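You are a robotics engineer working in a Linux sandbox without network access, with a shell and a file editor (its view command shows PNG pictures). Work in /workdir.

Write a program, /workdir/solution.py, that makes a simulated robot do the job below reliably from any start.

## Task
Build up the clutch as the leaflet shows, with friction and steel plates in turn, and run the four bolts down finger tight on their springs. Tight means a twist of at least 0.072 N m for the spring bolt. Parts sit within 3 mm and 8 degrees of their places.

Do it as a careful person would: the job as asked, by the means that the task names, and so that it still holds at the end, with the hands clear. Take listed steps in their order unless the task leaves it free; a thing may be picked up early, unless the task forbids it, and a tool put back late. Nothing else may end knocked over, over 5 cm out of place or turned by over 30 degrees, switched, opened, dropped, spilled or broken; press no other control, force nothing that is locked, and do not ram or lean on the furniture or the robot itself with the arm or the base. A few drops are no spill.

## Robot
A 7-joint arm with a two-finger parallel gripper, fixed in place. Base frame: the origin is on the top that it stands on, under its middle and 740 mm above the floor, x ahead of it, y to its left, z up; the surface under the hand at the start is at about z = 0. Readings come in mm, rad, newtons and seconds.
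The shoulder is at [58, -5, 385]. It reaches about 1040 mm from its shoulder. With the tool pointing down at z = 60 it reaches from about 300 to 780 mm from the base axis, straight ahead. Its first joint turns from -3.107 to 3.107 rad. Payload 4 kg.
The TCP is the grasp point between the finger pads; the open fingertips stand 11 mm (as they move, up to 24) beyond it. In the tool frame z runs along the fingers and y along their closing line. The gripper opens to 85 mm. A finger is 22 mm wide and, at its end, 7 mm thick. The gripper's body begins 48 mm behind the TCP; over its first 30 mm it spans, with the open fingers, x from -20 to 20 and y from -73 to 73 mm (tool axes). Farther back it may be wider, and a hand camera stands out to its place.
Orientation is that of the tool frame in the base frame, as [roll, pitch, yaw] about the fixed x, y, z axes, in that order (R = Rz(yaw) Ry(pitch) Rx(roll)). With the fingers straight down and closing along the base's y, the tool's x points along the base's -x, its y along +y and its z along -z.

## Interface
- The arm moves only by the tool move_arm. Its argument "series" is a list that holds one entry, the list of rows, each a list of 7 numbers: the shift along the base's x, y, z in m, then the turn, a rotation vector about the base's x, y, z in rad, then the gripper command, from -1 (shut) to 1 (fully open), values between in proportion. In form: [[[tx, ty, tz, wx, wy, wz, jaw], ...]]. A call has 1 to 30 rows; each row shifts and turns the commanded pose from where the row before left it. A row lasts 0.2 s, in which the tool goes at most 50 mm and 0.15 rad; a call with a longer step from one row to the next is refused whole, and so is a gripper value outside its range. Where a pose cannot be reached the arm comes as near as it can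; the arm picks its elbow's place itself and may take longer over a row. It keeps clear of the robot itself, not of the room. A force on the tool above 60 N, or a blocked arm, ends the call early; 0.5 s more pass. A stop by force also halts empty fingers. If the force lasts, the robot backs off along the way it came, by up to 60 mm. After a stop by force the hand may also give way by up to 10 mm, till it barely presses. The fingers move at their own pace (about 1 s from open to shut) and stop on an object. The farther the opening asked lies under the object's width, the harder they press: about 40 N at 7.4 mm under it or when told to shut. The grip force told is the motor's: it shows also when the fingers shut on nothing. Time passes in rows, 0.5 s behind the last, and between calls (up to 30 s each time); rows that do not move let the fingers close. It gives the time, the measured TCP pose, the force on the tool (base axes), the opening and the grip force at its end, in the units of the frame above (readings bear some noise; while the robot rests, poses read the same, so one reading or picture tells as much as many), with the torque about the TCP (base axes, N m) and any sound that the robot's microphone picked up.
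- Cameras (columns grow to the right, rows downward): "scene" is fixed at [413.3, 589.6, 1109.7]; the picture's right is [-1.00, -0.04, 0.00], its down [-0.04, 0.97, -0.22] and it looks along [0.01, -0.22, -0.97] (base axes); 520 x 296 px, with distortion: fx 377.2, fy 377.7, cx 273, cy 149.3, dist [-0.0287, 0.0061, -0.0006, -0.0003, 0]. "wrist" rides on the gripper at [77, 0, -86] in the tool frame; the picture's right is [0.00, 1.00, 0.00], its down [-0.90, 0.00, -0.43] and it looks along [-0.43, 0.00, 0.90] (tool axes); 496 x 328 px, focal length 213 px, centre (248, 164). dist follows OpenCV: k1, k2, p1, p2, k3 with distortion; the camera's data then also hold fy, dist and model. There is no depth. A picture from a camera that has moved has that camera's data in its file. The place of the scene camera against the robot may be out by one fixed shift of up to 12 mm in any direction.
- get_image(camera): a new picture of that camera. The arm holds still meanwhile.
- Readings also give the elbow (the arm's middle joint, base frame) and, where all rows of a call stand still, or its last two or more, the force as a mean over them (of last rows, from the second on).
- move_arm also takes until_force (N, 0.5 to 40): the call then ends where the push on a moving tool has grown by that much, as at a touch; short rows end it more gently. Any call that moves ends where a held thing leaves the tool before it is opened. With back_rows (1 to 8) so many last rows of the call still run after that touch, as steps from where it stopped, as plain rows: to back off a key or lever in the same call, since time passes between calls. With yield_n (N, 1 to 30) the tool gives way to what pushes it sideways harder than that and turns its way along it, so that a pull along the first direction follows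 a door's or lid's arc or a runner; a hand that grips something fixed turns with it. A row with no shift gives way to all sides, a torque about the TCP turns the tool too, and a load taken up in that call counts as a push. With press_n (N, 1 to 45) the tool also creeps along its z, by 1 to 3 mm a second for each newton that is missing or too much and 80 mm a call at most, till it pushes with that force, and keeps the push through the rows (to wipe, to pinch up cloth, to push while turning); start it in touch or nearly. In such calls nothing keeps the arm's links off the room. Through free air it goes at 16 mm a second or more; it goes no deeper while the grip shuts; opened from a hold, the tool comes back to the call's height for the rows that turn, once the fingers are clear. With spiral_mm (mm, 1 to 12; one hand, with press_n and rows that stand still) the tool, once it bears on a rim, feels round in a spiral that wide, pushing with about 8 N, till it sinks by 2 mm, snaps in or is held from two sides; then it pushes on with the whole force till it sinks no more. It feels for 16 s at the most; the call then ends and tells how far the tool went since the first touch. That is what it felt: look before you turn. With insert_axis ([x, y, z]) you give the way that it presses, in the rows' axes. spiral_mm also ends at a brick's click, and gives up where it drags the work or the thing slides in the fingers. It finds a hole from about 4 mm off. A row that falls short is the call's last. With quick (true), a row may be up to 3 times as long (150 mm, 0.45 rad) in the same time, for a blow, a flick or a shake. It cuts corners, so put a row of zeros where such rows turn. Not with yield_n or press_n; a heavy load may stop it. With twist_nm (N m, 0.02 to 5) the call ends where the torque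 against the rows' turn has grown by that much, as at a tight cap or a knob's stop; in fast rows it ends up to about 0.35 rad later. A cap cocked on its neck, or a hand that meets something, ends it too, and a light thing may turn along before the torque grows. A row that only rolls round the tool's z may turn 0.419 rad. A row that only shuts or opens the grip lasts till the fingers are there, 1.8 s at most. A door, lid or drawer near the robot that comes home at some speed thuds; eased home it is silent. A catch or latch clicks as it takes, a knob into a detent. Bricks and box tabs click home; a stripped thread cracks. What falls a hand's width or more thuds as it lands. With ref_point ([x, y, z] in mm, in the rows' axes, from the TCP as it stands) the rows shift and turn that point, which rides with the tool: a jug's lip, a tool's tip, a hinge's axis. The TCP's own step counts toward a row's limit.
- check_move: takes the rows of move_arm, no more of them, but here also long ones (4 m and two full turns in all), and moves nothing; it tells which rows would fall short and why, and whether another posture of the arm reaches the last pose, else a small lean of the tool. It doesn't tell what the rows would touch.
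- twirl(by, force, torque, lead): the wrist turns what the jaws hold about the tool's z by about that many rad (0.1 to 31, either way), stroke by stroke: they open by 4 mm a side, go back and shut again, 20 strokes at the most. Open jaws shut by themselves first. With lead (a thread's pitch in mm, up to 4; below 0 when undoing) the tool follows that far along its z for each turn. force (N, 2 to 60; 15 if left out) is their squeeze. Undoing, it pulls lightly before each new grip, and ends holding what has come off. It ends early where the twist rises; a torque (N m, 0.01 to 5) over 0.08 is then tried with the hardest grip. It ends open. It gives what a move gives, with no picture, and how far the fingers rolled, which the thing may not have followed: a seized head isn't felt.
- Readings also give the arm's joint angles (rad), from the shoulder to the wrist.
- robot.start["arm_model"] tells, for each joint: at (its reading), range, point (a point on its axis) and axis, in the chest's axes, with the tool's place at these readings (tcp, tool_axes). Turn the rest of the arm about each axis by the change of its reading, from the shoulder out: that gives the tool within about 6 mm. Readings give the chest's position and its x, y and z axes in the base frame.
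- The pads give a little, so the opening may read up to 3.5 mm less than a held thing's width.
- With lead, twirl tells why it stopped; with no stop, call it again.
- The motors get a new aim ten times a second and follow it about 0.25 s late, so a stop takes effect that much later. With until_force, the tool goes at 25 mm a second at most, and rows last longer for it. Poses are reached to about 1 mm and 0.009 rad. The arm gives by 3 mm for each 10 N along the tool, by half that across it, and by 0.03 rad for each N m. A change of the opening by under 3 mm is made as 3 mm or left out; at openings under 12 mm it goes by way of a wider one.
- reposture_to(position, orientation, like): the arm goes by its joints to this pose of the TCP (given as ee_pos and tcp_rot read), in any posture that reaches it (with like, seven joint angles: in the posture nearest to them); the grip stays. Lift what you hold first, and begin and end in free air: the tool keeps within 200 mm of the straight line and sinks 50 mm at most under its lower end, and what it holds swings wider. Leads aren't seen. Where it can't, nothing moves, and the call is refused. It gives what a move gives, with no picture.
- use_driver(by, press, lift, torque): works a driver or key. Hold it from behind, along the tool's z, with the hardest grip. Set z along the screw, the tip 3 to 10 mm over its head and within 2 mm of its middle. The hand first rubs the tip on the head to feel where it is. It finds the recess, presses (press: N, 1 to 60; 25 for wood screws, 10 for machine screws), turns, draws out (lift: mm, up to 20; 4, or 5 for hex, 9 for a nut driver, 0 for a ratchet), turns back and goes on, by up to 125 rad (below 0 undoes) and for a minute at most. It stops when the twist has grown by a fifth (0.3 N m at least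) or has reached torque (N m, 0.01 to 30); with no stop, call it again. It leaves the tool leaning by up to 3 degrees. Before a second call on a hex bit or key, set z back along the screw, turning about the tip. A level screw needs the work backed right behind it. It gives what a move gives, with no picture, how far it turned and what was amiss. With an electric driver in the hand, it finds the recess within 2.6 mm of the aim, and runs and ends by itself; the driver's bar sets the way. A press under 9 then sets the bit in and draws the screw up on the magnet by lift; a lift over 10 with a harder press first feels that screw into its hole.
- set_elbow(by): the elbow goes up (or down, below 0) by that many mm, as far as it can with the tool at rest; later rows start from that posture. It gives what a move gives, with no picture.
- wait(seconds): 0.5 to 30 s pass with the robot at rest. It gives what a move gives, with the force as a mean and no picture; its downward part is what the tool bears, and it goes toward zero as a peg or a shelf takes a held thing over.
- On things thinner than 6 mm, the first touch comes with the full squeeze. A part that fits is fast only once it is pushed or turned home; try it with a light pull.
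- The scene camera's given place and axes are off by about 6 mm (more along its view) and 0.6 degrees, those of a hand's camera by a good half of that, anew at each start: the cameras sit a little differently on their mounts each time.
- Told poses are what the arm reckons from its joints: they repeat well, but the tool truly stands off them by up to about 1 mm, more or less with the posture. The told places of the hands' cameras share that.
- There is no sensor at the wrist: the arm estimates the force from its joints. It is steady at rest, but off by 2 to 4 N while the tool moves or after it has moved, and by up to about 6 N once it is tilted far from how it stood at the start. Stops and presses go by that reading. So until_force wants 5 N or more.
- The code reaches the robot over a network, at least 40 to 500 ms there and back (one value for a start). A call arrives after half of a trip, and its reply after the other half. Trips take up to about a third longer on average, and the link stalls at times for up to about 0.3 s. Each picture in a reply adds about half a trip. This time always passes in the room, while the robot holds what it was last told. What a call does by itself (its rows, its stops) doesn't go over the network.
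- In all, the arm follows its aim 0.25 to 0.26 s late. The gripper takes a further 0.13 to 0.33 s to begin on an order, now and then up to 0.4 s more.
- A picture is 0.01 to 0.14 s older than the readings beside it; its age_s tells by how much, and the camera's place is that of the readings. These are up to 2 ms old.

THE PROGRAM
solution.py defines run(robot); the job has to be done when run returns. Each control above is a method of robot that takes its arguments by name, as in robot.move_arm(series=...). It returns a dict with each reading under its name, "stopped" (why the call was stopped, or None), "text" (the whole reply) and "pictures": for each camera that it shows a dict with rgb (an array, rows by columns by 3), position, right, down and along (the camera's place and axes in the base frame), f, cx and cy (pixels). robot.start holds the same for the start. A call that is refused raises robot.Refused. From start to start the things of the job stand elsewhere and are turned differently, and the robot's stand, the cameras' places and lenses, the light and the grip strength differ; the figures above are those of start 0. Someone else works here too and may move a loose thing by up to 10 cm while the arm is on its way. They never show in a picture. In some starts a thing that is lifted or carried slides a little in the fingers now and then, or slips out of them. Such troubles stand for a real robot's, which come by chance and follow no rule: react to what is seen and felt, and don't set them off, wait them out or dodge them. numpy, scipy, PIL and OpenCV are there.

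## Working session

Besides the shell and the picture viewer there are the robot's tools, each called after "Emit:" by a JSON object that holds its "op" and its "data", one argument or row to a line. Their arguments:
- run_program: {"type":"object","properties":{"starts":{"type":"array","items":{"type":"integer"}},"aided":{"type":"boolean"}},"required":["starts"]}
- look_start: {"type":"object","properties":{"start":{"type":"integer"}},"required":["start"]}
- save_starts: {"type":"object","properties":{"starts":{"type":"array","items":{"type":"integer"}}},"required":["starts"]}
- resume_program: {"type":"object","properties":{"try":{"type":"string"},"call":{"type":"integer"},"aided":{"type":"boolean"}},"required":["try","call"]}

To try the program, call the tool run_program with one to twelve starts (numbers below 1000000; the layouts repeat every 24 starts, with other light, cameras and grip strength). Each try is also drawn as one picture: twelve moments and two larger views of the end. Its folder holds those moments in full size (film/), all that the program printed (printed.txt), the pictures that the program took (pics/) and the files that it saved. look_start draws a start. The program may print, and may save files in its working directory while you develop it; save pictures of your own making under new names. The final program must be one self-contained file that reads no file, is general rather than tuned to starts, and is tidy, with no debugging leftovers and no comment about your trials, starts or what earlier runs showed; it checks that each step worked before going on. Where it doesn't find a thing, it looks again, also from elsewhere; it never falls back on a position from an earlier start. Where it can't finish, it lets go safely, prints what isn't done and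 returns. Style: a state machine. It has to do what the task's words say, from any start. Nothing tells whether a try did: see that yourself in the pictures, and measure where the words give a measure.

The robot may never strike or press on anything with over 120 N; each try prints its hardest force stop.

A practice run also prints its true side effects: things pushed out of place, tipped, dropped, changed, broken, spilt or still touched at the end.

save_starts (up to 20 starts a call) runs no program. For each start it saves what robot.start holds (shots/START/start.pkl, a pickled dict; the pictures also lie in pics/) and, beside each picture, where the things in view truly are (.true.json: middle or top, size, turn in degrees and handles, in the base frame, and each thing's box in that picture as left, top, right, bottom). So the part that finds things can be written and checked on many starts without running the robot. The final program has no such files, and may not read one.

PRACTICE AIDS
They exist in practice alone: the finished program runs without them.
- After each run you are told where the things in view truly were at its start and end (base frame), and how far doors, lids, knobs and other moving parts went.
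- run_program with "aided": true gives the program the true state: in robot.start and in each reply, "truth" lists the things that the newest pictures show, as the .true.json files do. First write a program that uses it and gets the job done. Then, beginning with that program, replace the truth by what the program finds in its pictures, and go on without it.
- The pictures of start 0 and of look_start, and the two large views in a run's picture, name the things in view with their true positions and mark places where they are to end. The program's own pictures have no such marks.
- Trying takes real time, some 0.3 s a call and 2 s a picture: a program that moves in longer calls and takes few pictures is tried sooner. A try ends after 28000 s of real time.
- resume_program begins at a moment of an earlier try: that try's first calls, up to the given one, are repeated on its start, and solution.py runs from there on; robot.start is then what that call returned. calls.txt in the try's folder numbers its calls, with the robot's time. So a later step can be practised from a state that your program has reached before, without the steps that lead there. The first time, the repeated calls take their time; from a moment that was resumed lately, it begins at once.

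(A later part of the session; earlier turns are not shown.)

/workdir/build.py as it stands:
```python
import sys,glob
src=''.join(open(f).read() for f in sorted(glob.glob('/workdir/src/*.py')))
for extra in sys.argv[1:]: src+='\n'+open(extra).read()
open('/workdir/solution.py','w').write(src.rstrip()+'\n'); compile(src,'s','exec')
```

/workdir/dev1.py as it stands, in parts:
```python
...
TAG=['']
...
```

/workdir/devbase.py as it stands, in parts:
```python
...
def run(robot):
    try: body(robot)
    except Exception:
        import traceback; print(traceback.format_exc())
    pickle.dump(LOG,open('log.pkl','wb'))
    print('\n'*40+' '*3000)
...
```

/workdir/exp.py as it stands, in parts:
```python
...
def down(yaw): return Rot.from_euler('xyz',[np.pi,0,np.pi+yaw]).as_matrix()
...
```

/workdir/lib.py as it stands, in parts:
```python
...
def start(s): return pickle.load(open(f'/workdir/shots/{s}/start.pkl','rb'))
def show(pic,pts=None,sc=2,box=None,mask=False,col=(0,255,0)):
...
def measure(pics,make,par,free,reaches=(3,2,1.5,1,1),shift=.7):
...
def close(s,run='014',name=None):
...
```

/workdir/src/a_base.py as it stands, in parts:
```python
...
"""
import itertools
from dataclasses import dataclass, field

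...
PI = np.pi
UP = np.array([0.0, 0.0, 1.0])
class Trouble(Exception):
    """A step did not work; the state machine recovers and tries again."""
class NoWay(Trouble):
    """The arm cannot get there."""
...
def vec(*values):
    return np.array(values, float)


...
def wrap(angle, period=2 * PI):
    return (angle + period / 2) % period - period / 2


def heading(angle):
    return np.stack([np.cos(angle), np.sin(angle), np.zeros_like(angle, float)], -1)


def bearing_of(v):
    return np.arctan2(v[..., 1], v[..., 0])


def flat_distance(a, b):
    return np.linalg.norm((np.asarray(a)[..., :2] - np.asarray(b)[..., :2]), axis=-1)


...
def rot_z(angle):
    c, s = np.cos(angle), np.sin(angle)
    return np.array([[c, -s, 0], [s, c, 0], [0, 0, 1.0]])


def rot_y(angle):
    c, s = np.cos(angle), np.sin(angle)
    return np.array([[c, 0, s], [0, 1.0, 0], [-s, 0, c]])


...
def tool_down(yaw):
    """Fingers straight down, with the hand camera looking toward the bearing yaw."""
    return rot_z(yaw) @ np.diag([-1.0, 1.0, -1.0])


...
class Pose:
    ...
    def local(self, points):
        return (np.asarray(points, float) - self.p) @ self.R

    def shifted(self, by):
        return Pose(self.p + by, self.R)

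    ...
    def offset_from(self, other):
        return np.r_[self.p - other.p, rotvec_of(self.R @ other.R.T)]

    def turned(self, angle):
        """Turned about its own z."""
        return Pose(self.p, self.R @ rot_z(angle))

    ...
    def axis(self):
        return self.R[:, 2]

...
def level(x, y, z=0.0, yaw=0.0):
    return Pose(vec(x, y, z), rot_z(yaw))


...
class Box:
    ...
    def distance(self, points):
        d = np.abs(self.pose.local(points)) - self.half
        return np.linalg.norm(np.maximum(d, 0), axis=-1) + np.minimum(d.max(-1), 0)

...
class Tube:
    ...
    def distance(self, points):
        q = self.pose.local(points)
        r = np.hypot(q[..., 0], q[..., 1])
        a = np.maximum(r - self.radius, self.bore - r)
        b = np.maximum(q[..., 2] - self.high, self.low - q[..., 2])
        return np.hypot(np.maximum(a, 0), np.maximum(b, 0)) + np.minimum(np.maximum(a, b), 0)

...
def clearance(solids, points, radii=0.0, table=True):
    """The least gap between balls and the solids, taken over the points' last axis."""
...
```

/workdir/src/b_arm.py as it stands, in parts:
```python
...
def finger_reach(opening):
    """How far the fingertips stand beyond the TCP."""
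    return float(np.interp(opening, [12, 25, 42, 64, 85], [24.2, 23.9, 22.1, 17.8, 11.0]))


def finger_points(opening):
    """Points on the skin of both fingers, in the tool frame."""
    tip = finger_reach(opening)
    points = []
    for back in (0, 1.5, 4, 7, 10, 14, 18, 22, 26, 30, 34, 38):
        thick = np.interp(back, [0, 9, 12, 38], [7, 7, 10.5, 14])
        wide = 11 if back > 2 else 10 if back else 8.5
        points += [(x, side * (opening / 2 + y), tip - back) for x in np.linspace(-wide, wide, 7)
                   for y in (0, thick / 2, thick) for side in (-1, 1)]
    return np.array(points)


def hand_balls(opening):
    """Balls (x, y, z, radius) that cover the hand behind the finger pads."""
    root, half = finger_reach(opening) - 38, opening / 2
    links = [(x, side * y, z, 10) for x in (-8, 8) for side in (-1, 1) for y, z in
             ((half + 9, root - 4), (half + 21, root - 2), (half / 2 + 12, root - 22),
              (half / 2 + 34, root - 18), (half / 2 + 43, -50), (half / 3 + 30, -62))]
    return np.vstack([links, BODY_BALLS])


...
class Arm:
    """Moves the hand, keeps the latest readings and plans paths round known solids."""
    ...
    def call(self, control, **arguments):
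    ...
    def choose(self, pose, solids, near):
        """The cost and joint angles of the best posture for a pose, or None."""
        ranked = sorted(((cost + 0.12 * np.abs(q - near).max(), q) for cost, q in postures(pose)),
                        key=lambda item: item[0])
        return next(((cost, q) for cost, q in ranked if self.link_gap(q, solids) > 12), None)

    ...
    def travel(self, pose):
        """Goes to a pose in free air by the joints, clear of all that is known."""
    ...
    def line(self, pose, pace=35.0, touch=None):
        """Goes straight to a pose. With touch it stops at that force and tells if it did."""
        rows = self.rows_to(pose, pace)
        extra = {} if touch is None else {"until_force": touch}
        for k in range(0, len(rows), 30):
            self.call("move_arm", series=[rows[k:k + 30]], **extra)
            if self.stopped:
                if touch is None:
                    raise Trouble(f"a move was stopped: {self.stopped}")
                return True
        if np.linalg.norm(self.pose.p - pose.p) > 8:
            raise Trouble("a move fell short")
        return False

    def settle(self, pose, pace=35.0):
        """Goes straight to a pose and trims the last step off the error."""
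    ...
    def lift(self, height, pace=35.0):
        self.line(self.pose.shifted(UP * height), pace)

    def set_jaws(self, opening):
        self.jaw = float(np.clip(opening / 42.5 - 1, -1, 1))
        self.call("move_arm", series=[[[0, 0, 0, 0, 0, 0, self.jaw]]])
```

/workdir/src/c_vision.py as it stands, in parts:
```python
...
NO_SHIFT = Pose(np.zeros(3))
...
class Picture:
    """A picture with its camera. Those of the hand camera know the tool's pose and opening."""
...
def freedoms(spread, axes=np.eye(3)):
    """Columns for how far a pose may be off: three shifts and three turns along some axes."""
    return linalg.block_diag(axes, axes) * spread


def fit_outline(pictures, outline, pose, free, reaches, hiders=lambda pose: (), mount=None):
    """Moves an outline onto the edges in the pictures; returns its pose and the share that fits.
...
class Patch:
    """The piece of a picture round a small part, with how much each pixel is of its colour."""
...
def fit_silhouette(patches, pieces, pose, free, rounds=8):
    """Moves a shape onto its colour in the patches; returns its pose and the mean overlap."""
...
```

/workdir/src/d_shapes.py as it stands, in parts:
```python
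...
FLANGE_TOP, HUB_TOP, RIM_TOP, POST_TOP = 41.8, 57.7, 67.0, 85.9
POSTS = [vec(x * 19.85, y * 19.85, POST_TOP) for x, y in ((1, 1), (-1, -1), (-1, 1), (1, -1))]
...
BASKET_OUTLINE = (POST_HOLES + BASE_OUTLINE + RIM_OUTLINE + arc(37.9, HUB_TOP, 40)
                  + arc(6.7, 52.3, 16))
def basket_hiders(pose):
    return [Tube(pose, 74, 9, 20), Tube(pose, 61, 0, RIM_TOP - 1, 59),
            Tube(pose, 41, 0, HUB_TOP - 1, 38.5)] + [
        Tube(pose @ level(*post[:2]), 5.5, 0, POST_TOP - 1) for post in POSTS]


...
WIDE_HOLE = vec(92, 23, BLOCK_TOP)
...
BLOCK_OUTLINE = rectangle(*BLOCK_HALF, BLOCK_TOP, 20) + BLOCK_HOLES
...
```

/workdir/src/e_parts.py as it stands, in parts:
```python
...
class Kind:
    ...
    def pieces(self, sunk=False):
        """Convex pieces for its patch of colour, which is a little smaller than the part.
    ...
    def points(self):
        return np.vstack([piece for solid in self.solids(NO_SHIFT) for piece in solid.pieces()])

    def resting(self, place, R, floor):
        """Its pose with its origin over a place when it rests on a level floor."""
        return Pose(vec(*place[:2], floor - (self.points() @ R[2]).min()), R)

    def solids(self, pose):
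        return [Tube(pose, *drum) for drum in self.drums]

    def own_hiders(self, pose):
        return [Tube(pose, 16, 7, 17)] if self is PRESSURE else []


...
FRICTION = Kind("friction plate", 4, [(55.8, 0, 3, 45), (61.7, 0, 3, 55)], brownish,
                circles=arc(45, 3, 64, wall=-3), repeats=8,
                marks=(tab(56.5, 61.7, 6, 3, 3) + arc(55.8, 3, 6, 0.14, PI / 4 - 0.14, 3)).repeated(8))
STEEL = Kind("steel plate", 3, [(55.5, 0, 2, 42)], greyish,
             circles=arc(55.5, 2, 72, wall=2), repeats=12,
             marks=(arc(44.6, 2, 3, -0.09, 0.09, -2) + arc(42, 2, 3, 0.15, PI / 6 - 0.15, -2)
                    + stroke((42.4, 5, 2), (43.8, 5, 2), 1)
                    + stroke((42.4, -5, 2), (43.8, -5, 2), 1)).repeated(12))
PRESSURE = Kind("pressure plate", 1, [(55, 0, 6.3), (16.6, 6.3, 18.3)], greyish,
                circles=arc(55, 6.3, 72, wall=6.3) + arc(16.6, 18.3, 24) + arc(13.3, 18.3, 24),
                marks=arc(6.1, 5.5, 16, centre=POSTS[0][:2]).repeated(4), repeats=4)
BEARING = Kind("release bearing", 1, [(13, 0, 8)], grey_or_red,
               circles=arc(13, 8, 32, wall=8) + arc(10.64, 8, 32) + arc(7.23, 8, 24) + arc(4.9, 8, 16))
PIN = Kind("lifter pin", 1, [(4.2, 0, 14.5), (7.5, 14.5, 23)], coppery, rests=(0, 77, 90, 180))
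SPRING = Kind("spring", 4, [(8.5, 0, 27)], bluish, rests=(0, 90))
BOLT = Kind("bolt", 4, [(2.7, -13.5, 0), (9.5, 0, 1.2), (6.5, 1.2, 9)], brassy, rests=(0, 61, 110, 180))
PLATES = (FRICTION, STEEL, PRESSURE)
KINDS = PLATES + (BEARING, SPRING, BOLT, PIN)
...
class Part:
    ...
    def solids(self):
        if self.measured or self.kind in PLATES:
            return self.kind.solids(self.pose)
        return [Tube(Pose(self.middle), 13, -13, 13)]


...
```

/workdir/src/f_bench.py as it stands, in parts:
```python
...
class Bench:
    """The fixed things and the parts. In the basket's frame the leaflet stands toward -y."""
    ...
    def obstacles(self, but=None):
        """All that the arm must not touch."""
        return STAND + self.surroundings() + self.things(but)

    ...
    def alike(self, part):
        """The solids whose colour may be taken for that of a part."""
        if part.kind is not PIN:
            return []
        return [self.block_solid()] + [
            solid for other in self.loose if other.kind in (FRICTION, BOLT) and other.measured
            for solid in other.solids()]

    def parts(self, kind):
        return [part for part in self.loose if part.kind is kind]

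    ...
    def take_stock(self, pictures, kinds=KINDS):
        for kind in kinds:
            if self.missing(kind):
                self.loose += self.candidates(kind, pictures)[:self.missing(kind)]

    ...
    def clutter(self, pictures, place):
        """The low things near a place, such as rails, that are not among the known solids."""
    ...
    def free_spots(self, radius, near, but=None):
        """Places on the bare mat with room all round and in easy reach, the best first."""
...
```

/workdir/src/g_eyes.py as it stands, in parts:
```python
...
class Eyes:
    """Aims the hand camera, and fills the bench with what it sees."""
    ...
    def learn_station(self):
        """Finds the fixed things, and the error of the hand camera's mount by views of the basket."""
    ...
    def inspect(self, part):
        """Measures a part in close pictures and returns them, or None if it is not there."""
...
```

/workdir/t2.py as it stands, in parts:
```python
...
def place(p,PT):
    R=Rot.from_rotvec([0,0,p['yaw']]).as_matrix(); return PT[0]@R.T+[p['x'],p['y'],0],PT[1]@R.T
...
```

View /workdir/start0/pics/000_wrist.png

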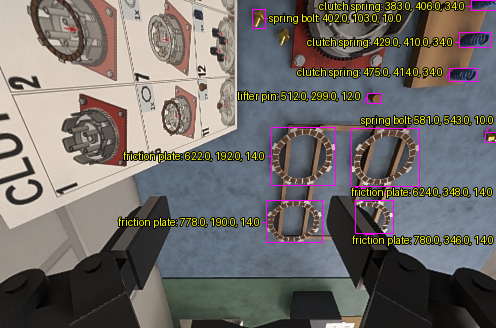

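```bash
cd /workdir && python - <<'E'
import re
s=open('src/b_arm.py').read()
old=s[s.index("    points = []\n    for back in (0, 1.5"):s.index("def hand_balls")]
new='''    return np.array([(x, side * (opening / 2 + y * np.interp(back, [9, 12, 38], [7, 10.5, 14])), tip - back)
                     for back in (0, 3, 6, 9, 12, 16, 20, 26, 32, 38) for x in np.linspace(-11, 11, 7)
                     for y in (0, 0.5, 1) for side in (-1, 1)])


'''
s=s.replace(old,new)
s=s.replace('def finger_points(opening):','@functools.lru_cache(maxsize=64)\ndef finger_points(opening):')
open('src/b_arm.py','w').write(s)
s=open('src/a_base.py').read()
s=s.replace('import itertools\n','import functools\nimport itertools\n')
open('src/a_base.py','w').write(s)

s=open('src/e_parts.py').read()
s=s.rstrip()+'''


def refit(kind, picture, pose, free, hiders, alike, sunk=False):
    """A part's pose trimmed to one picture, and how well it fits."""
    if kind.circles is None:
        patch = Patch(picture, pose(kind.middle), 19, kind.colour, hiders, alike)
        return fit_silhouette([patch], kind.pieces(sunk), pose, free)
    return fit_outline([picture], kind.outline, pose, free, (5, 4, 3, 2, 1.5),
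                       lambda at: hiders + kind.own_hiders(at))


'''
open('src/e_parts.py','w').write(s)
E
cat > src/h_plan.py <<'E'
# ---------------------------------------------------------------------------------------------
# Planning how a part is held and where it is let go
# ---------------------------------------------------------------------------------------------

MOST_LEAN = np.radians(51)
HOVER = 36.0                                 # the hand stops this far above a grip to look
LET_GO = 4.0                                 # the jaws open by this much to let go
TURNS = np.arange(24) * PI / 12


@dataclass
class Pinch:
    """A place to hold a part: the pads close along the y of a frame given in the part's own."""
    frame: Pose
    width: float
    depth: float                             # how far the fingertips should reach past its origin
    cost: float = 0.0


def wall_pinch(radius, angle, z, width, cost=0.0):
    return Pinch(Pose(radius * heading(angle) + z * UP, rot_z(angle - PI / 2)), width, 7.5, cost)


HEAD_PINCH = Pinch(level(0, 0, 5.2), 11.0, 3.2)
PINCHES = {
    FRICTION: [wall_pinch(49.7, PI / 8, 1.5, 11.7), wall_pinch(52.6, 0.0, 1.5, 18.1, 0.5)],
    STEEL: [wall_pinch(48.0, 0.0, 1.0, 14.5), wall_pinch(48.5, PI / 12, 1.0, 14.0, 0.1)],
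    PRESSURE: [Pinch(level(0, 0, 14.5), 33.2, 5.0)],
    BEARING: [Pinch(level(0, 0, 5.5), 26.0, 3.7)],
    PIN: [Pinch(level(0, 0, 18.8), 15.0, 5.0)],
    SPRING: [Pinch(level(0, 0, 19.0), 17.0, 7.0)],
    BOLT: [Pinch(level(0, 0, 0.6), 19.0, 7.0)],
}


@dataclass
class Target:
    """Where a part may be put, as poses that are all as good, and what that asks of the grip."""
    name: str
    poses: list
    drop: float                              # how far above it the part may be let go
    entry: float = 0.0                       # how far above it the part meets its guide
    lean: float = MOST_LEAN
    pinches: list = None


@dataclass
class Grip:
    pinch: Pinch
    hold: Pose                               # the tool in the part's frame
    start: Pose                              # the part, turned about its z to suit the hold
    gape: float                              # the opening before the jaws shut


def lean_of(R):
    """How far the fingers point away from straight down."""
    return np.arccos(np.clip(-R[..., 2, 2], -1, 1))


class Planner:
    """Finds the cheapest way to take a part and put it on a target."""

    def __init__(self, arm, bench, part, clutter=()):
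        self.arm, self.part = arm, part
        self.solids = bench.obstacles(part) + list(clutter)
        self.reach_costs = {}

    def reach_cost(self, tool):
        """How awkward it is for the arm to come down to a pose; infinite if it cannot."""
        key = tuple(np.round(np.r_[tool.p / 12, 40 * tool.R[:, 1:].ravel()]))
        if key not in self.reach_costs:
            cost, near = np.inf, self.arm.joints
            above = self.arm.choose(tool.shifted((HOVER + 12) * UP), self.solids, near)
            if above:
                below = self.arm.choose(tool, self.solids, above[1])
                if below and np.abs(below[1] - above[1]).max() < 0.7:
                    cost = 0.4 * (above[0] + below[0])
            self.reach_costs[key] = cost
        return self.reach_costs[key]

    def gaps(self, tools, openings, rise=0.0, extra=()):
        """For each tool pose, the least gap round the fingers and that round the rest of the hand."""
        p, R = np.array([tool.p for tool in tools]) + rise * UP, np.array([tool.R for tool in tools])
        tips, balls = p + 10 * R[:, :, 2], hand_balls(openings[-1])
        fingers = np.vstack([finger_points(round(opening)) for opening in openings])
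        near = [solid for solid in self.solids + list(extra) if solid.distance(tips).min() < 55]
        body = clearance(self.solids, p[:, None] + np.einsum("nij,kj->nki", R, balls[:, :3]), balls[:, 3])
        return clearance(near, p[:, None] + np.einsum("nij,kj->nki", R, fingers)), body

    def cheapest(self, tools, costs):
        """The least total cost among the tool poses, with its index."""
        best = np.inf, None
        for k in np.argsort(costs):
            if costs[k] >= best[0]:
                break
            best = min(best, (costs[k] + self.reach_cost(tools[k]), k), key=lambda item: item[0])
        return best

    def best_grip(self, pinch, hold):
        """The cost and the grip that suit a hold best."""
        kind, pose = self.part.kind, self.part.pose
        turns = (np.arange(kind.repeats) * 2 * PI / kind.repeats if kind.marks is not None
                 else TURNS if abs(pose.axis[2]) > 0.97 else [0.0])
        starts = [pose.turned(turn) for turn in turns]
        tools, best = [start @ hold for start in starts], (np.inf, None)
        for spare, penalty in ((10, 0.0), (6, 0.5)):
            if best[0] <= penalty:
                break
            openings = (pinch.width + 2, pinch.width + spare)
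            fingers, body = self.gaps(tools, openings)
            costs = np.where((fingers > 0.5) & (body > 3), penalty, np.inf)
            if np.isfinite(costs).any():
                aside, _ = self.gaps(tools, openings, 4.0)
                costs += 0.3 * np.maximum(0, 4 - aside) + 0.04 * np.maximum(0, 15 - body)
                cost, k = self.cheapest(tools, costs)
                if cost < best[0]:
                    best = cost, Grip(pinch, hold, starts[k], pinch.width + spare)
        return best

    def rises(self, pinch, hold, goals, drop):
        """For each goal, how far above it the hand is clear enough to let go."""
        tools = [goal @ hold for goal in goals]
        openings = (pinch.width, pinch.width + LET_GO)
        rises, open_ones = np.full(len(tools), np.inf), np.arange(len(tools))
        rise = 0.0
        while rise <= drop and len(open_ones):
            fingers, body = self.gaps([tools[k] for k in open_ones], openings, rise)
            short = np.maximum(1.0 - fingers, 5.0 - body)
            rises[open_ones[short <= 0]] = rise
            open_ones = open_ones[short > 0]
            rise += max(0.5, short[short > 0].min(initial=99))
        return rises

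    def best_goal(self, pinch, hold, target):
        """The cost, and the pose on the target with the height above it, that suit a hold best."""
        goals = [goal for goal in target.poses if lean_of(goal.R @ hold.R) < target.lean + 0.02]
        if not goals:
            return np.inf, None
        rises = self.rises(pinch, hold, goals, target.drop)
        if not np.isfinite(rises).any():
            return np.inf, None
        tools = [(goal @ hold).shifted(min(rise, target.drop) * UP) for goal, rise in zip(goals, rises)]
        _, body = self.gaps(tools, (pinch.width,))
        cost, k = self.cheapest(tools, 0.06 * rises + 0.04 * np.maximum(0, 15 - body))
        return cost, None if k is None else (goals[k], rises[k])

    def holds(self, target):
        """Pinches with tool poses in the part's frame, each with a cost, the cheapest first."""
        kind, pose, found = self.part.kind, self.part.pose, []
        goals = np.array([goal.R for goal in target.poses])
        upright = 0.0 if pose.tilt < 0.25 else pose.tilt
        for pinch, lean, flip in itertools.product(target.pinches or PINCHES[kind],
                                                   np.radians(np.arange(-50, 51, 5)), (0, PI)):
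            R = pinch.frame.R @ rot_y(lean - upright) @ tool_down(flip)
            last = lean_of(goals @ R).min()
            if last > target.lean + 0.01:
                continue
            for short, aside in itertools.product((0, 1.5, 3, 4.5, 6.3), (0, -4, 4, -7, 7)):
                depth = pinch.depth - short
                hold = Pose(pinch.frame.p + R @ (aside, 0, depth - finger_reach(pinch.width)), R)
                own = kind.solids(NO_SHIFT)[:1 if kind in PLATES else 3]
                if depth > 1 and (not aside or abs(lean) > 0.25) and 0.3 < clearance(
                        own, hold(finger_points(round(pinch.width + 6))), table=False):
                    cost = pinch.cost + lean ** 2 + last ** 2 + 0.3 * abs(lean) + 0.07 * abs(aside)
                    found.append((cost + 4 * (1 / depth - 1 / pinch.depth) + 0.06 * short, pinch, hold))
        return sorted(found, key=lambda item: item[0])

    def plan(self, target):
        """The best grip for putting the part on a target, or None."""
        best, floor = (np.inf, None), 0.06 * max(0, target.drop - 15)
        for cost, pinch, hold in self.holds(target):
            if cost + floor + 0.2 >= best[0]:
                break
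            taking, grip = self.best_grip(pinch, hold)
            if cost + taking + floor < best[0]:
                total = cost + taking + self.best_goal(pinch, hold, target)[0]
                best = min(best, (total, grip), key=lambda item: item[0])
        return best[1]


E
```

```text
(no output)
```

```bash
cd /workdir && python - <<'E'
s=open('src/h_plan.py').read()
s=s.replace('''    name: str
    poses: list
    drop: float                              # how far above it the part may be let go
    entry: float = 0.0                       # how far above it the part meets its guide
    lean: float = MOST_LEAN
    pinches: list = None
''','''    name: str
    poses: list
    drop: float                              # how far above it the part may be let go
    top: float                               # the height of the things round it
    lean: float = MOST_LEAN
    pinches: list = None
    snug: bool = False                       # whether it may have to be felt for
''')
open('src/h_plan.py','w').write(s)
E
cat > src/i_hand.py <<'E'
# ---------------------------------------------------------------------------------------------
# Taking parts and putting them down
# ---------------------------------------------------------------------------------------------

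class Hand:
    """Carries out planned grips, trimming each by a picture taken just before it."""

    def __init__(self, arm, eyes, bench):
        self.arm, self.eyes, self.bench = arm, eyes, bench

    def pick(self, part, grip):
        arm, bench, kind = self.arm, self.bench, part.kind
        arm.set_jaws(grip.gape)
        arm.travel((grip.start @ grip.hold).shifted(HOVER * UP))
        lying = 0.3 < grip.start.tilt < 2.8
        free = freedoms((4, 4, 2, 0.02, 0.02, 0.04) if kind in PLATES else (4, 4, 0, 0, 0, 0.15 * lying))
        pose, quality = refit(kind, self.eyes.snap(), grip.start, free, bench.hiders(part.middle, part),
                              bench.alike(part), kind is BOLT and grip.start.tilt < 0.1)
        note("hover", kind.name, quality, pose.offset_from(grip.start))
        part.measured = False
        if quality < 0.45 or flat_distance(pose.p, grip.start.p) > 7:
            raise Trouble(f"the {kind.name} is no longer where it was")
        tool = pose @ grip.hold
        arm.settle(tool.shifted(24 * UP))
        if arm.line(tool, 5, touch=8):
            if arm.pose.p[2] > tool.p[2] + 2.5:
                raise Trouble(f"the fingers met something beside the {kind.name}")
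            arm.lift(1)
        arm.set_jaws(0)
        note("grip", arm.opening, grip.pinch.width, arm.pose.offset_from(tool))
        if not -4 < arm.opening - grip.pinch.width < 3:
            raise Trouble(f"the {kind.name} was not gripped as planned")
        grip.hold = pose.inverse @ arm.pose
        grip.hold.p += grip.hold.R[:, 1] * ((grip.pinch.frame.p - grip.hold.p) @ grip.hold.R[:, 1])
        self.take_load(part, grip)
        if arm.line(arm.pose.shifted(12 * UP), 5, touch=15):
            raise Trouble(f"the {kind.name} is caught on something")
        arm.lift(HOVER - 4)

    def take_load(self, part, grip):
        kind = part.kind
        balls = (np.c_[(kind.radius - 7) * heading(TURNS), np.full(24, 9.0)] if kind in PLATES
                 else np.array([[*kind.middle, 16]]))
        self.arm.load = np.c_[grip.hold.local(balls[:, :3]), balls[:, 3]]
        part.pose = self.arm.pose @ grip.hold.inverse

    def check_hold(self, part, grip):
        """Finds how the part sits in the fingers; returns the picture that shows it."""
        arm, kind, picture = self.arm, part.kind, self.eyes.snap()
        pose = arm.pose @ grip.hold.inverse
        free = freedoms((4, 2, 4, 0.06, 0.1, 0.06) if kind in PLATES else (3, 0.5, 0.7, 0, 0.12, 0), arm.pose.R)
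        found, quality = refit(kind, picture, pose, free, [], self.bench.alike(part))
        note("hold", kind.name, quality, found.offset_from(pose).reshape(2, 3) @ arm.pose.R)
        if quality < 0.4:
            raise Trouble(f"the {kind.name} is not seen in the fingers")
        grip.hold = found.inverse @ arm.pose
        self.take_load(part, grip)
        return picture

    def put(self, part, grip, target):
        arm, bench, kind = self.arm, self.bench, part.kind
        planner = Planner(arm, bench, part)
        _, choice = planner.best_goal(grip.pinch, grip.hold, target)
        if choice is None:
            raise NoWay(f"the {kind.name} cannot be put on the {target.name} as it is held")
        goal, rise = choice
        lowest = min(goal(kind.points())[:, 2].min(), (goal @ grip.hold)(finger_points(20))[:, 2].min())
        clear = max(target.top - lowest, rise)
        arm.travel((goal @ grip.hold).shifted((clear + 16) * UP))
        picture = self.check_hold(part, grip)
        rise = min(planner.rises(grip.pinch, grip.hold, [goal], target.drop)[0], target.drop)
        goal = self.eyes.drift(picture, target.name, part) @ goal
        tool = (goal @ grip.hold).shifted(rise * UP)
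        arm.settle(tool.shifted((clear - rise + 4) * UP))
        touched = arm.line(tool, 5, touch=6)
        note("down", touched, rise, arm.pose.offset_from(tool), arm.force)
        if touched and target.snug and arm.pose.p[2] > tool.p[2] + 1.5:
            arm.call("move_arm", series=[[[0, 0, 0, 0, 0, 0, arm.jaw]] * 2], press_n=9, spiral_mm=4,
                     insert_axis=[0, 0, -1])
            note("spiral", arm.pose.offset_from(tool), arm.force, arm.reading["text"][-300:])
        self.let_go(grip.pinch.width + LET_GO)
        part.pose, part.measured = goal, False
        arm.lift(max(target.top + 20 - arm.pose(finger_points(20))[:, 2].min(), 20))

    def let_go(self, opening):
        self.arm.load = None
        self.arm.set_jaws(opening)


E
python - <<'E'
s=open('/workdir/src/g_eyes.py').read()
s=s.rstrip()+'''

    def drift(self, picture, name, held):
        """How far the basket or the block seems shifted as the arm stands now."""
        bench = self.bench
        if name not in ("basket", "block"):
            return NO_SHIFT
        pose, outline = (bench.basket, BASKET_OUTLINE) if name == "basket" else (bench.block, BLOCK_OUTLINE)
        hiders = basket_hiders(bench.basket) + held.kind.solids(held.pose) + [
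            solid for part in bench.fitted if part.kind not in PLATES[:2] for solid in part.solids()]
        found, share = fit_outline([picture], outline, pose, freedoms((2, 2, 2, 0, 0, 0.01)), (3, 2, 1.5, 1.5),
                                   lambda _: hiders)
        note("drift", share, found.offset_from(pose))
        return found @ pose.inverse if share > 0.45 else NO_SHIFT


'''
open('/workdir/src/g_eyes.py','w').write(s)
E
cat > src/j_job.py <<'E'
# ---------------------------------------------------------------------------------------------
# The job
# ---------------------------------------------------------------------------------------------

STEPS = [FRICTION, STEEL] * 3 + [FRICTION, PRESSURE, BEARING, PIN] + [SPRING] * 4 + [BOLT] * 4
PLATE_SEAT, BEARING_SEAT, PIN_SEAT, SPRING_SEAT, SPRING_TOP = 59.8, 74.1, 67.6, 65.3, 92.3


def seat(bench, kind, post=None):
    """The target in the clutch for the next part of a kind."""
    def poses(z, count, place=(0, 0)):
        return [bench.basket @ level(*place[:2], z, 2 * PI * k / count) for k in range(count)]

    done = sum(part.kind is kind for part in bench.fitted)
    if kind is FRICTION:
        return Target("basket", poses(FLANGE_TOP + 5 * done, 8), 42 - 5 * done, POST_TOP)
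    if kind is STEEL:
        return Target("basket", poses(FLANGE_TOP + 3 + 5 * done, 12), 39 - 5 * done, POST_TOP)
    if kind is PRESSURE:
        return Target("basket", poses(PLATE_SEAT, 4), 8, POST_TOP, 0.5, snug=True)
    if kind is BEARING:
        return Target("basket", poses(BEARING_SEAT, 8), 3.5, POST_TOP, 0.3, snug=True)
    if kind is PIN:
        return Target("basket", poses(PIN_SEAT, 8), 6, POST_TOP, 0.3, snug=True)
    if kind is SPRING:
        return Target("basket", poses(SPRING_SEAT, 24, POSTS[done]), 10, SPRING_TOP, 0.4, snug=True)
    return Target("basket", poses(SPRING_TOP, 24, POSTS[done]), 2, SPRING_TOP + 9, 0.02, [HEAD_PINCH], True)


def mat_target(bench, part, tilt, spots):
    turns = [rot_z(yaw) @ rot_y(side * np.radians(tilt)) for yaw in TURNS[::2]
             for side in ((1, -1) if tilt % 180 else (1,))]
    return Target("mat", [part.kind.resting(spot, R, 0.5) for spot in spots for R in turns], 10, 24)


def hole_target(bench):
    return Target("block", [bench.block @ level(*WIDE_HOLE, yaw) for yaw in TURNS], 9, 27)


def targets(bench, part):
    """Where a part may go next on its way to its seat, the most useful first."""
    kind, tilt = part.kind, np.degrees(part.pose.tilt)
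    if tilt < 20:
        yield seat(bench, kind)
    if kind is BOLT and 20 < tilt < 85:
        yield hole_target(bench)
    spots = bench.free_spots(kind.radius + 25, bench.block(WIDE_HOLE) if kind is BOLT else bench.basket.p, part)
    stations = {BOLT: (61, 110, 180), PIN: (0, 90, 180), SPRING: (0, 90)}.get(kind, (0,))
    for rest in stations:
        if rest < tilt + 15:
            yield mat_target(bench, part, rest, spots[:2])


E
cat > devbase.py <<'E'
import pickle, time as _time, sys, os, traceback
LOG=[]; TAG=['']; CALLS=[0]; ARM=[None]
np.set_printoptions(suppress=True,linewidth=220,precision=3)
def _f(v):
    if isinstance(v,np.ndarray):
        v=v.ravel()
        if len(v)==6: return '[%.1f %.1f %.1f | %.1f %.1f %.1f]'%(*v[:3],*np.degrees(v[3:]))
        return '['+' '.join('%.1f'%x for x in v)+']'
    if isinstance(v,(float,np.floating)): return '%.2f'%v
    return str(v)
def note(*a): print('#%d/%d %.0fs'%(CALLS[0],len(LOG)-1,ARM[0].reading['time'] if ARM[0] else 0),*[_f(v) for v in a])
def snap(self):
    r=self.arm.robot.get_image(camera="wrist"); data=r["pictures"]["wrist"]
    LOG.append(dict(data={k:v for k,v in data.items() if k!='rgb'},tool=(self.arm.pose.p,self.arm.pose.R),opening=self.arm.opening,mount=(self.mount.p,self.mount.R),mat=self.mat,truth=r.get('truth'),q=self.arm.joints,time=self.arm.reading['time'],tag=TAG[0],call=CALLS[0]))
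    return Picture(data, self.mount, self.arm.pose, self.arm.opening, self.mat)
Eyes.snap=snap
class Proxy:
    def __init__(s,r): s._r=r; s.start=r.start; s.Refused=r.Refused
    def __getattr__(s,n):
        f=getattr(s._r,n)
        def g(**k):
            CALLS[0]+=1; return f(**k)
        return g
def run(robot):
    try: body(Proxy(robot))
    except Exception: print(traceback.format_exc())
    pickle.dump(LOG,open('log.pkl','wb'))
    print('\n'*40+' '*3000)
def pr(arm,tag=''):
    r=arm.reading; note(tag,r['ee_pos'],r['tcp_rot'],'w',r['grip_width'],r['grasp_force'],'F',r['contact_force'],'M',r['moment'],(r['stopped'] or '')[:90],{k:v for k,v in r.items() if k not in ('stopped','text','time','ee_pos','tcp_rot','contact_force','moment','grip_width','grasp_force','joint angles','elbow',"joints allow a turn about the tool's z of",'chest position','chest axes','truth','pictures') and not k.startswith('stopped') and not k.startswith('hardest')} or '')
def tr(name,b,near=None,d=70,src=None):
    out=[t for t in (src or LOG[-1]).get('truth') or [] if name in t['name'] and (near is None or flat_distance(t['centre'],near)<d)]
    for t in out: print('      T',t['name'],_f(b.local(t['centre'])),'yaw %.0f'%wrap(t['yaw']-np.degrees(b.yaw),360),'tilt',t['tilt'])
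    return out
E
cat > dev3.py <<'E'
def body(robot):
    try: print(os.getcwd(), os.listdir('/workdir')[:3])
    except Exception as e: print(e)
    bench=Bench(min(265,robot.start['ee_pos'][2]-40)); arm=Arm(robot,bench.airspace); eyes=Eyes(arm,bench); hand=Hand(arm,eyes,bench); ARM[0]=arm
    TAG[0]='cal'; eyes.learn_station(); b=bench.basket
    LOG[-1]['basket']=(b.p,b.R,eyes.mount.p,eyes.mount.R); LOG[-1]['more']=(bench.leaflet.p,bench.leaflet.R,bench.block.p,bench.block.R)
    for kind in STEPS[:15]:
        part=min(bench.parts(kind),key=lambda p:flat_distance(p.middle,b.p))
        for attempt in range(6):
            TAG[0]=('inspect',kind.name); arm.set_jaws(85)
            pics=eyes.inspect(part)
            note('=====',kind.name,b.local(part.middle),np.degrees(part.pose.tilt),pics and len(pics)); tr(kind.name,b,part.middle,20)
            t0=_time.time(); planner=Planner(arm,bench,part,[bench.clutter(pics,part.middle)])
            for target in targets(bench,part):
                grip=planner.plan(target)
                if grip: break
            note('plan',target.name,grip.pinch.width,grip.gape,np.degrees(lean_of(grip.start.R@grip.hold.R)),grip.hold.local(grip.pinch.frame.p),_time.time()-t0)
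            TAG[0]=('pick',kind.name); hand.pick(part,grip)
            TAG[0]=('hold',kind.name); hand.check_hold(part,grip)
            TAG[0]=('put',kind.name); hand.put(part,grip,target)
            TAG[0]=('after',kind.name); eyes.snap(); tr(kind.name,b,part.middle,40)
            if target.name=='basket':
                bench.loose.remove(part); bench.fitted.append(part); part.measured=True
                break
        if kind is BOLT:
            arm.settle(Pose((part.pose@grip.hold).p,arm.pose.R),8); pr(arm,'pre')
            for k in range(4):
                arm.call('twirl',by=31,force=15,torque=0.12,lead=1.0); pr(arm,'twirl'); print(arm.reading['text'][-400:])
                if 'twist' in arm.reading['text'].split('\n')[0]: break
            arm.lift(40); eyes.snap(); tr('bolt',b,part.middle,40)
E
python build.py devbase.py dev3.py
cat > t13.py <<'E'
exec(open('lib.py').read())
class Fake:
    class Refused(Exception): pass
def note(*a): pass
s=0
B,out=close(s)
r=Fake(); r.start=start(s); arm=Arm(r,B.airspace)
B.take_stock(B.overview)
for kind,c,Q,t in out:
    part=min(B.parts(kind),key=lambda p:flat_distance(p.middle,c)); B.measure(part,Q)
for kind in KINDS:
  for part in B.parts(kind)[:4]:
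    t0=time.time(); planner=Planner(arm,B,part,[B.clutter(B.overview,part.middle)])
    for target in targets(B,part):
        grip=planner.plan(target)
        if grip: break
    if grip is None: print(kind.name,'none'); continue
    c,(goal,rise)=planner.best_goal(grip.pinch,grip.hold,target)
    print(kind.name,B.basket.local(part.middle).round(),round(np.degrees(part.pose.tilt)),target.name,round(np.degrees(goal.tilt)),'gape',grip.gape,'lean',np.degrees([lean_of(grip.start.R@grip.hold.R),lean_of(goal.R@grip.hold.R)]).round(),grip.hold.local(grip.pinch.frame.p).round(1),'rise %.1f t %.1f'%(rise,time.time()-t0))
E
python t13.py
```

```text
friction plate [387. -40.  15.] 0 basket 0 gape 21.7 lean [0. 0.] [ 0.   0.  16.7] rise 39.2 t 7.2
friction plate [231. -39.  14.] 1 basket 0 gape 21.7 lean [1. 0.] [ 0.   0.  16.7] rise 39.2 t 8.2
friction plate [389. 115.  14.] 0 basket 0 gape 21.7 lean [15. 15.] [ 0.   0.  16.7] rise 36.4 t 5.6
friction plate [233. 117.  14.] 1 basket 0 gape 21.7 lean [1. 0.] [ 0.   0.  16.7] rise 39.2 t 5.2
steel plate [-217.   44.   13.] 0 basket 0 gape 24.5 lean [10. 10.] [-0.  -0.  16.6] rise 31.5 t 5.4
steel plate [-197.  199.   14.] 0 basket 0 gape 24.0 lean [15. 15.] [ 4.   0.  16.7] rise 33.3 t 12.4
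steel plate [-344.  217.   18.] 9 basket 0 gape 24.5 lean [9. 0.] [ 0.   0.  16.6] rise 29.7 t 8.6
pressure plate [-372.  176.   20.] 10 basket 0 gape 43.2 lean [14.  5.] [ 0. -0. 18.] rise 0.0 t 0.5
release bearing [-98. 169.  23.] 0 basket 0 gape 36.0 lean [0. 0.] [ 0.   0.  20.1] rise 0.0 t 0.3
spring [-52. 173.  33.] 0 basket 0 gape 27.0 lean [0. 0.] [ 0.   0.  17.1] rise 0.0 t 0.5
spring [ 40. 181.  33.] 0 basket 0 gape 27.0 lean [0. 0.] [ 0.   0.  17.1] rise 0.0 t 0.5
spring [ 86. 184.  33.] 0 basket 0 gape 27.0 lean [0. 0.] [ 0.   0.  17.1] rise 0.0 t 0.5
spring [ -6. 176.  33.] 0 basket 0 gape 27.0 lean [0. 0.] [ 0.   0.  17.1] rise 0.0 t 0.5
bolt [-43. -95.  10.] 110 mat 110 gape 29.0 lean [25. 25.] [ 0. -0. 20.] rise 0.0 t 4.7
bolt [  12. -127.   10.] 110 mat 61 gape 29.0 lean [ 5. 44.] [ 0.  0. 17.] rise 4.0 t 2.0
bolt none
bolt [192. 313.  10.] 110 mat 61 gape 29.0 lean [15. 34.] [-0.   0.  18.5] rise 2.0 t 0.9
lifter pin [122.  69.  11.] 0 basket 0 gape 25.0 lean [0. 0.] [ 0.   0.  19.1] rise 0.0 t 0.4
```

```bash
cd /workdir && python - <<'E'
s=open('src/h_plan.py').read()
s=s.replace('''    snug: bool = False                       # whether it may have to be felt for
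''','''    snug: bool = False                       # whether it may have to be felt for
    fall: float = 0.0                        # how far the part slides on by itself
''')
s=s.replace('''        best, floor = (np.inf, None), 0.06 * max(0, target.drop - 15)
        for cost, pinch, hold in self.holds(target):
            if cost + floor + 0.2 >= best[0]:
                break
            taking, grip = self.best_grip(pinch, hold)
            if cost + taking + floor < best[0]:
''','''        best = np.inf, None
        for cost, pinch, hold in self.holds(target):
            if cost + 0.4 >= best[0]:
                break
            taking, grip = self.best_grip(pinch, hold)
            if cost + taking < best[0]:
''')
open('src/h_plan.py','w').write(s)
s=open('src/j_job.py').read()
s=s.replace('''    if kind is FRICTION:
        return Target("basket", poses(FLANGE_TOP + 5 * done, 8), 42 - 5 * done, POST_TOP)
    if kind is STEEL:
        return Target("basket", poses(FLANGE_TOP + 3 + 5 * done, 12), 39 - 5 * done, POST_TOP)
''','''    if kind in (FRICTION, STEEL):
        height = FLANGE_TOP + 5 * done + 3 * (kind is STEEL)
        return Target("basket", poses(RIM_TOP + 5, kind.repeats), 12, POST_TOP, fall=RIM_TOP + 5 - height)
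''')
open('src/j_job.py','w').write(s)
s=open('src/i_hand.py').read()
s=s.replace("part.pose, part.measured = goal, False","part.pose, part.measured = goal.shifted(-target.fall * UP), False")
open('src/i_hand.py','w').write(s)
E
cat > t14.py <<'E'
exec(open('t13.py').read().split('for kind in KINDS')[0])
part=B.parts(BOLT)[2]; Q=[o[2] for o in out if o[0] is BOLT and flat_distance(o[1],part.middle)<15][0]
print(B.basket.local(part.middle),np.degrees(bearing_of(part.pose.axis)-B.basket.yaw),B.basket.local(B.leaflet.p))
cl=B.clutter(Q,part.middle); planner=Planner(arm,B,part,[cl])
for lean in range(-50,51,10):
  for flip in (0,PI):
    R=rot_y(np.radians(lean)-part.pose.tilt)@tool_down(flip); hold=Pose(vec(0,0,.6)+R@(0,0,3-24),R); tool=part.pose@hold
    f=tool(finger_points(25)); hb=hand_balls(25)
    gf=[(s.distance(f).min(),i) for i,s in enumerate(planner.solids)]; gb=[((s.distance(tool(hb[:,:3]))-hb[:,3]).min(),i) for i,s in enumerate(planner.solids)]
    print(lean,round(flip),'%.1f %d'%min(gf),'%.1f %d'%min(gb),planner.reach_cost(tool))
print([(i,type(s).__name__) for i,s in enumerate(planner.solids)][10:30],len(planner.solids))
cv2.imwrite('v/a.png',np.hstack([show(Q[0],sc=1),cv2.resize((cl.gap<0).astype(np.uint8)*255,(328,328))[...,None].repeat(3,2)]))
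E
python t14.py
```

```text
[ 35.3869772  -89.53240058  10.10704939] 157.41186733286213 [ -32.37735369 -157.1724049     3.27661373]
-50 0 -1.4 11 -5.8 24 0.16995121331905122
-50 3 -1.4 11 6.7 18 0.8539797598756845
-40 0 -1.1 11 10.6 18 0.16848295450413822
-40 3 -1.1 11 10.6 18 0.78026664656966
-30 0 -1.4 11 12.4 14 0.16835075226908014
-30 3 -1.4 11 12.4 14 0.670059277455973
-20 0 -1.6 11 6.6 14 0.16918851960029224
-20 3 -1.6 11 6.6 14 0.4837493303455161
-10 0 -1.7 11 0.3 14 0.17022983297955918
-10 3 -1.7 11 0.3 14 0.35120979397521546
0 0 -1.8 11 -8.2 14 0.20888511558228895
0 3 -1.8 11 -8.2 14 0.30238714812214273
10 0 -3.6 11 -10.1 14 inf
10 3 -3.6 11 -10.1 14 inf
20 0 -5.1 11 -10.5 13 0.21208921194631244
20 3 -5.1 11 -10.5 13 0.3740158900580456
30 0 -4.9 13 -14.5 13 0.2683419958722365
30 3 -4.9 13 -14.5 13 0.43024489123677867
40 0 -7.4 13 -19.4 13 0.30291382481734436
40 3 -7.4 13 -19.4 13 0.38832153930435054
50 0 -9.2 13 -24.9 14 0.2846962987371353
50 3 -9.2 13 -24.9 14 0.3481598797772463
[(10, 'Box'), (11, 'Box'), (12, 'Tube'), (13, 'Tube'), (14, 'Tube'), (15, 'Tube'), (16, 'Tube'), (17, 'Tube'), (18, 'Tube'), (19, 'Tube'), (20, 'Tube'), (21, 'Tube'), (22, 'Tube'), (23, 'Tube'), (24, 'Box'), (25, 'Box'), (26, 'Tube'), (27, 'Tube'), (28, 'Tube'), (29, 'Tube')] 60
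```

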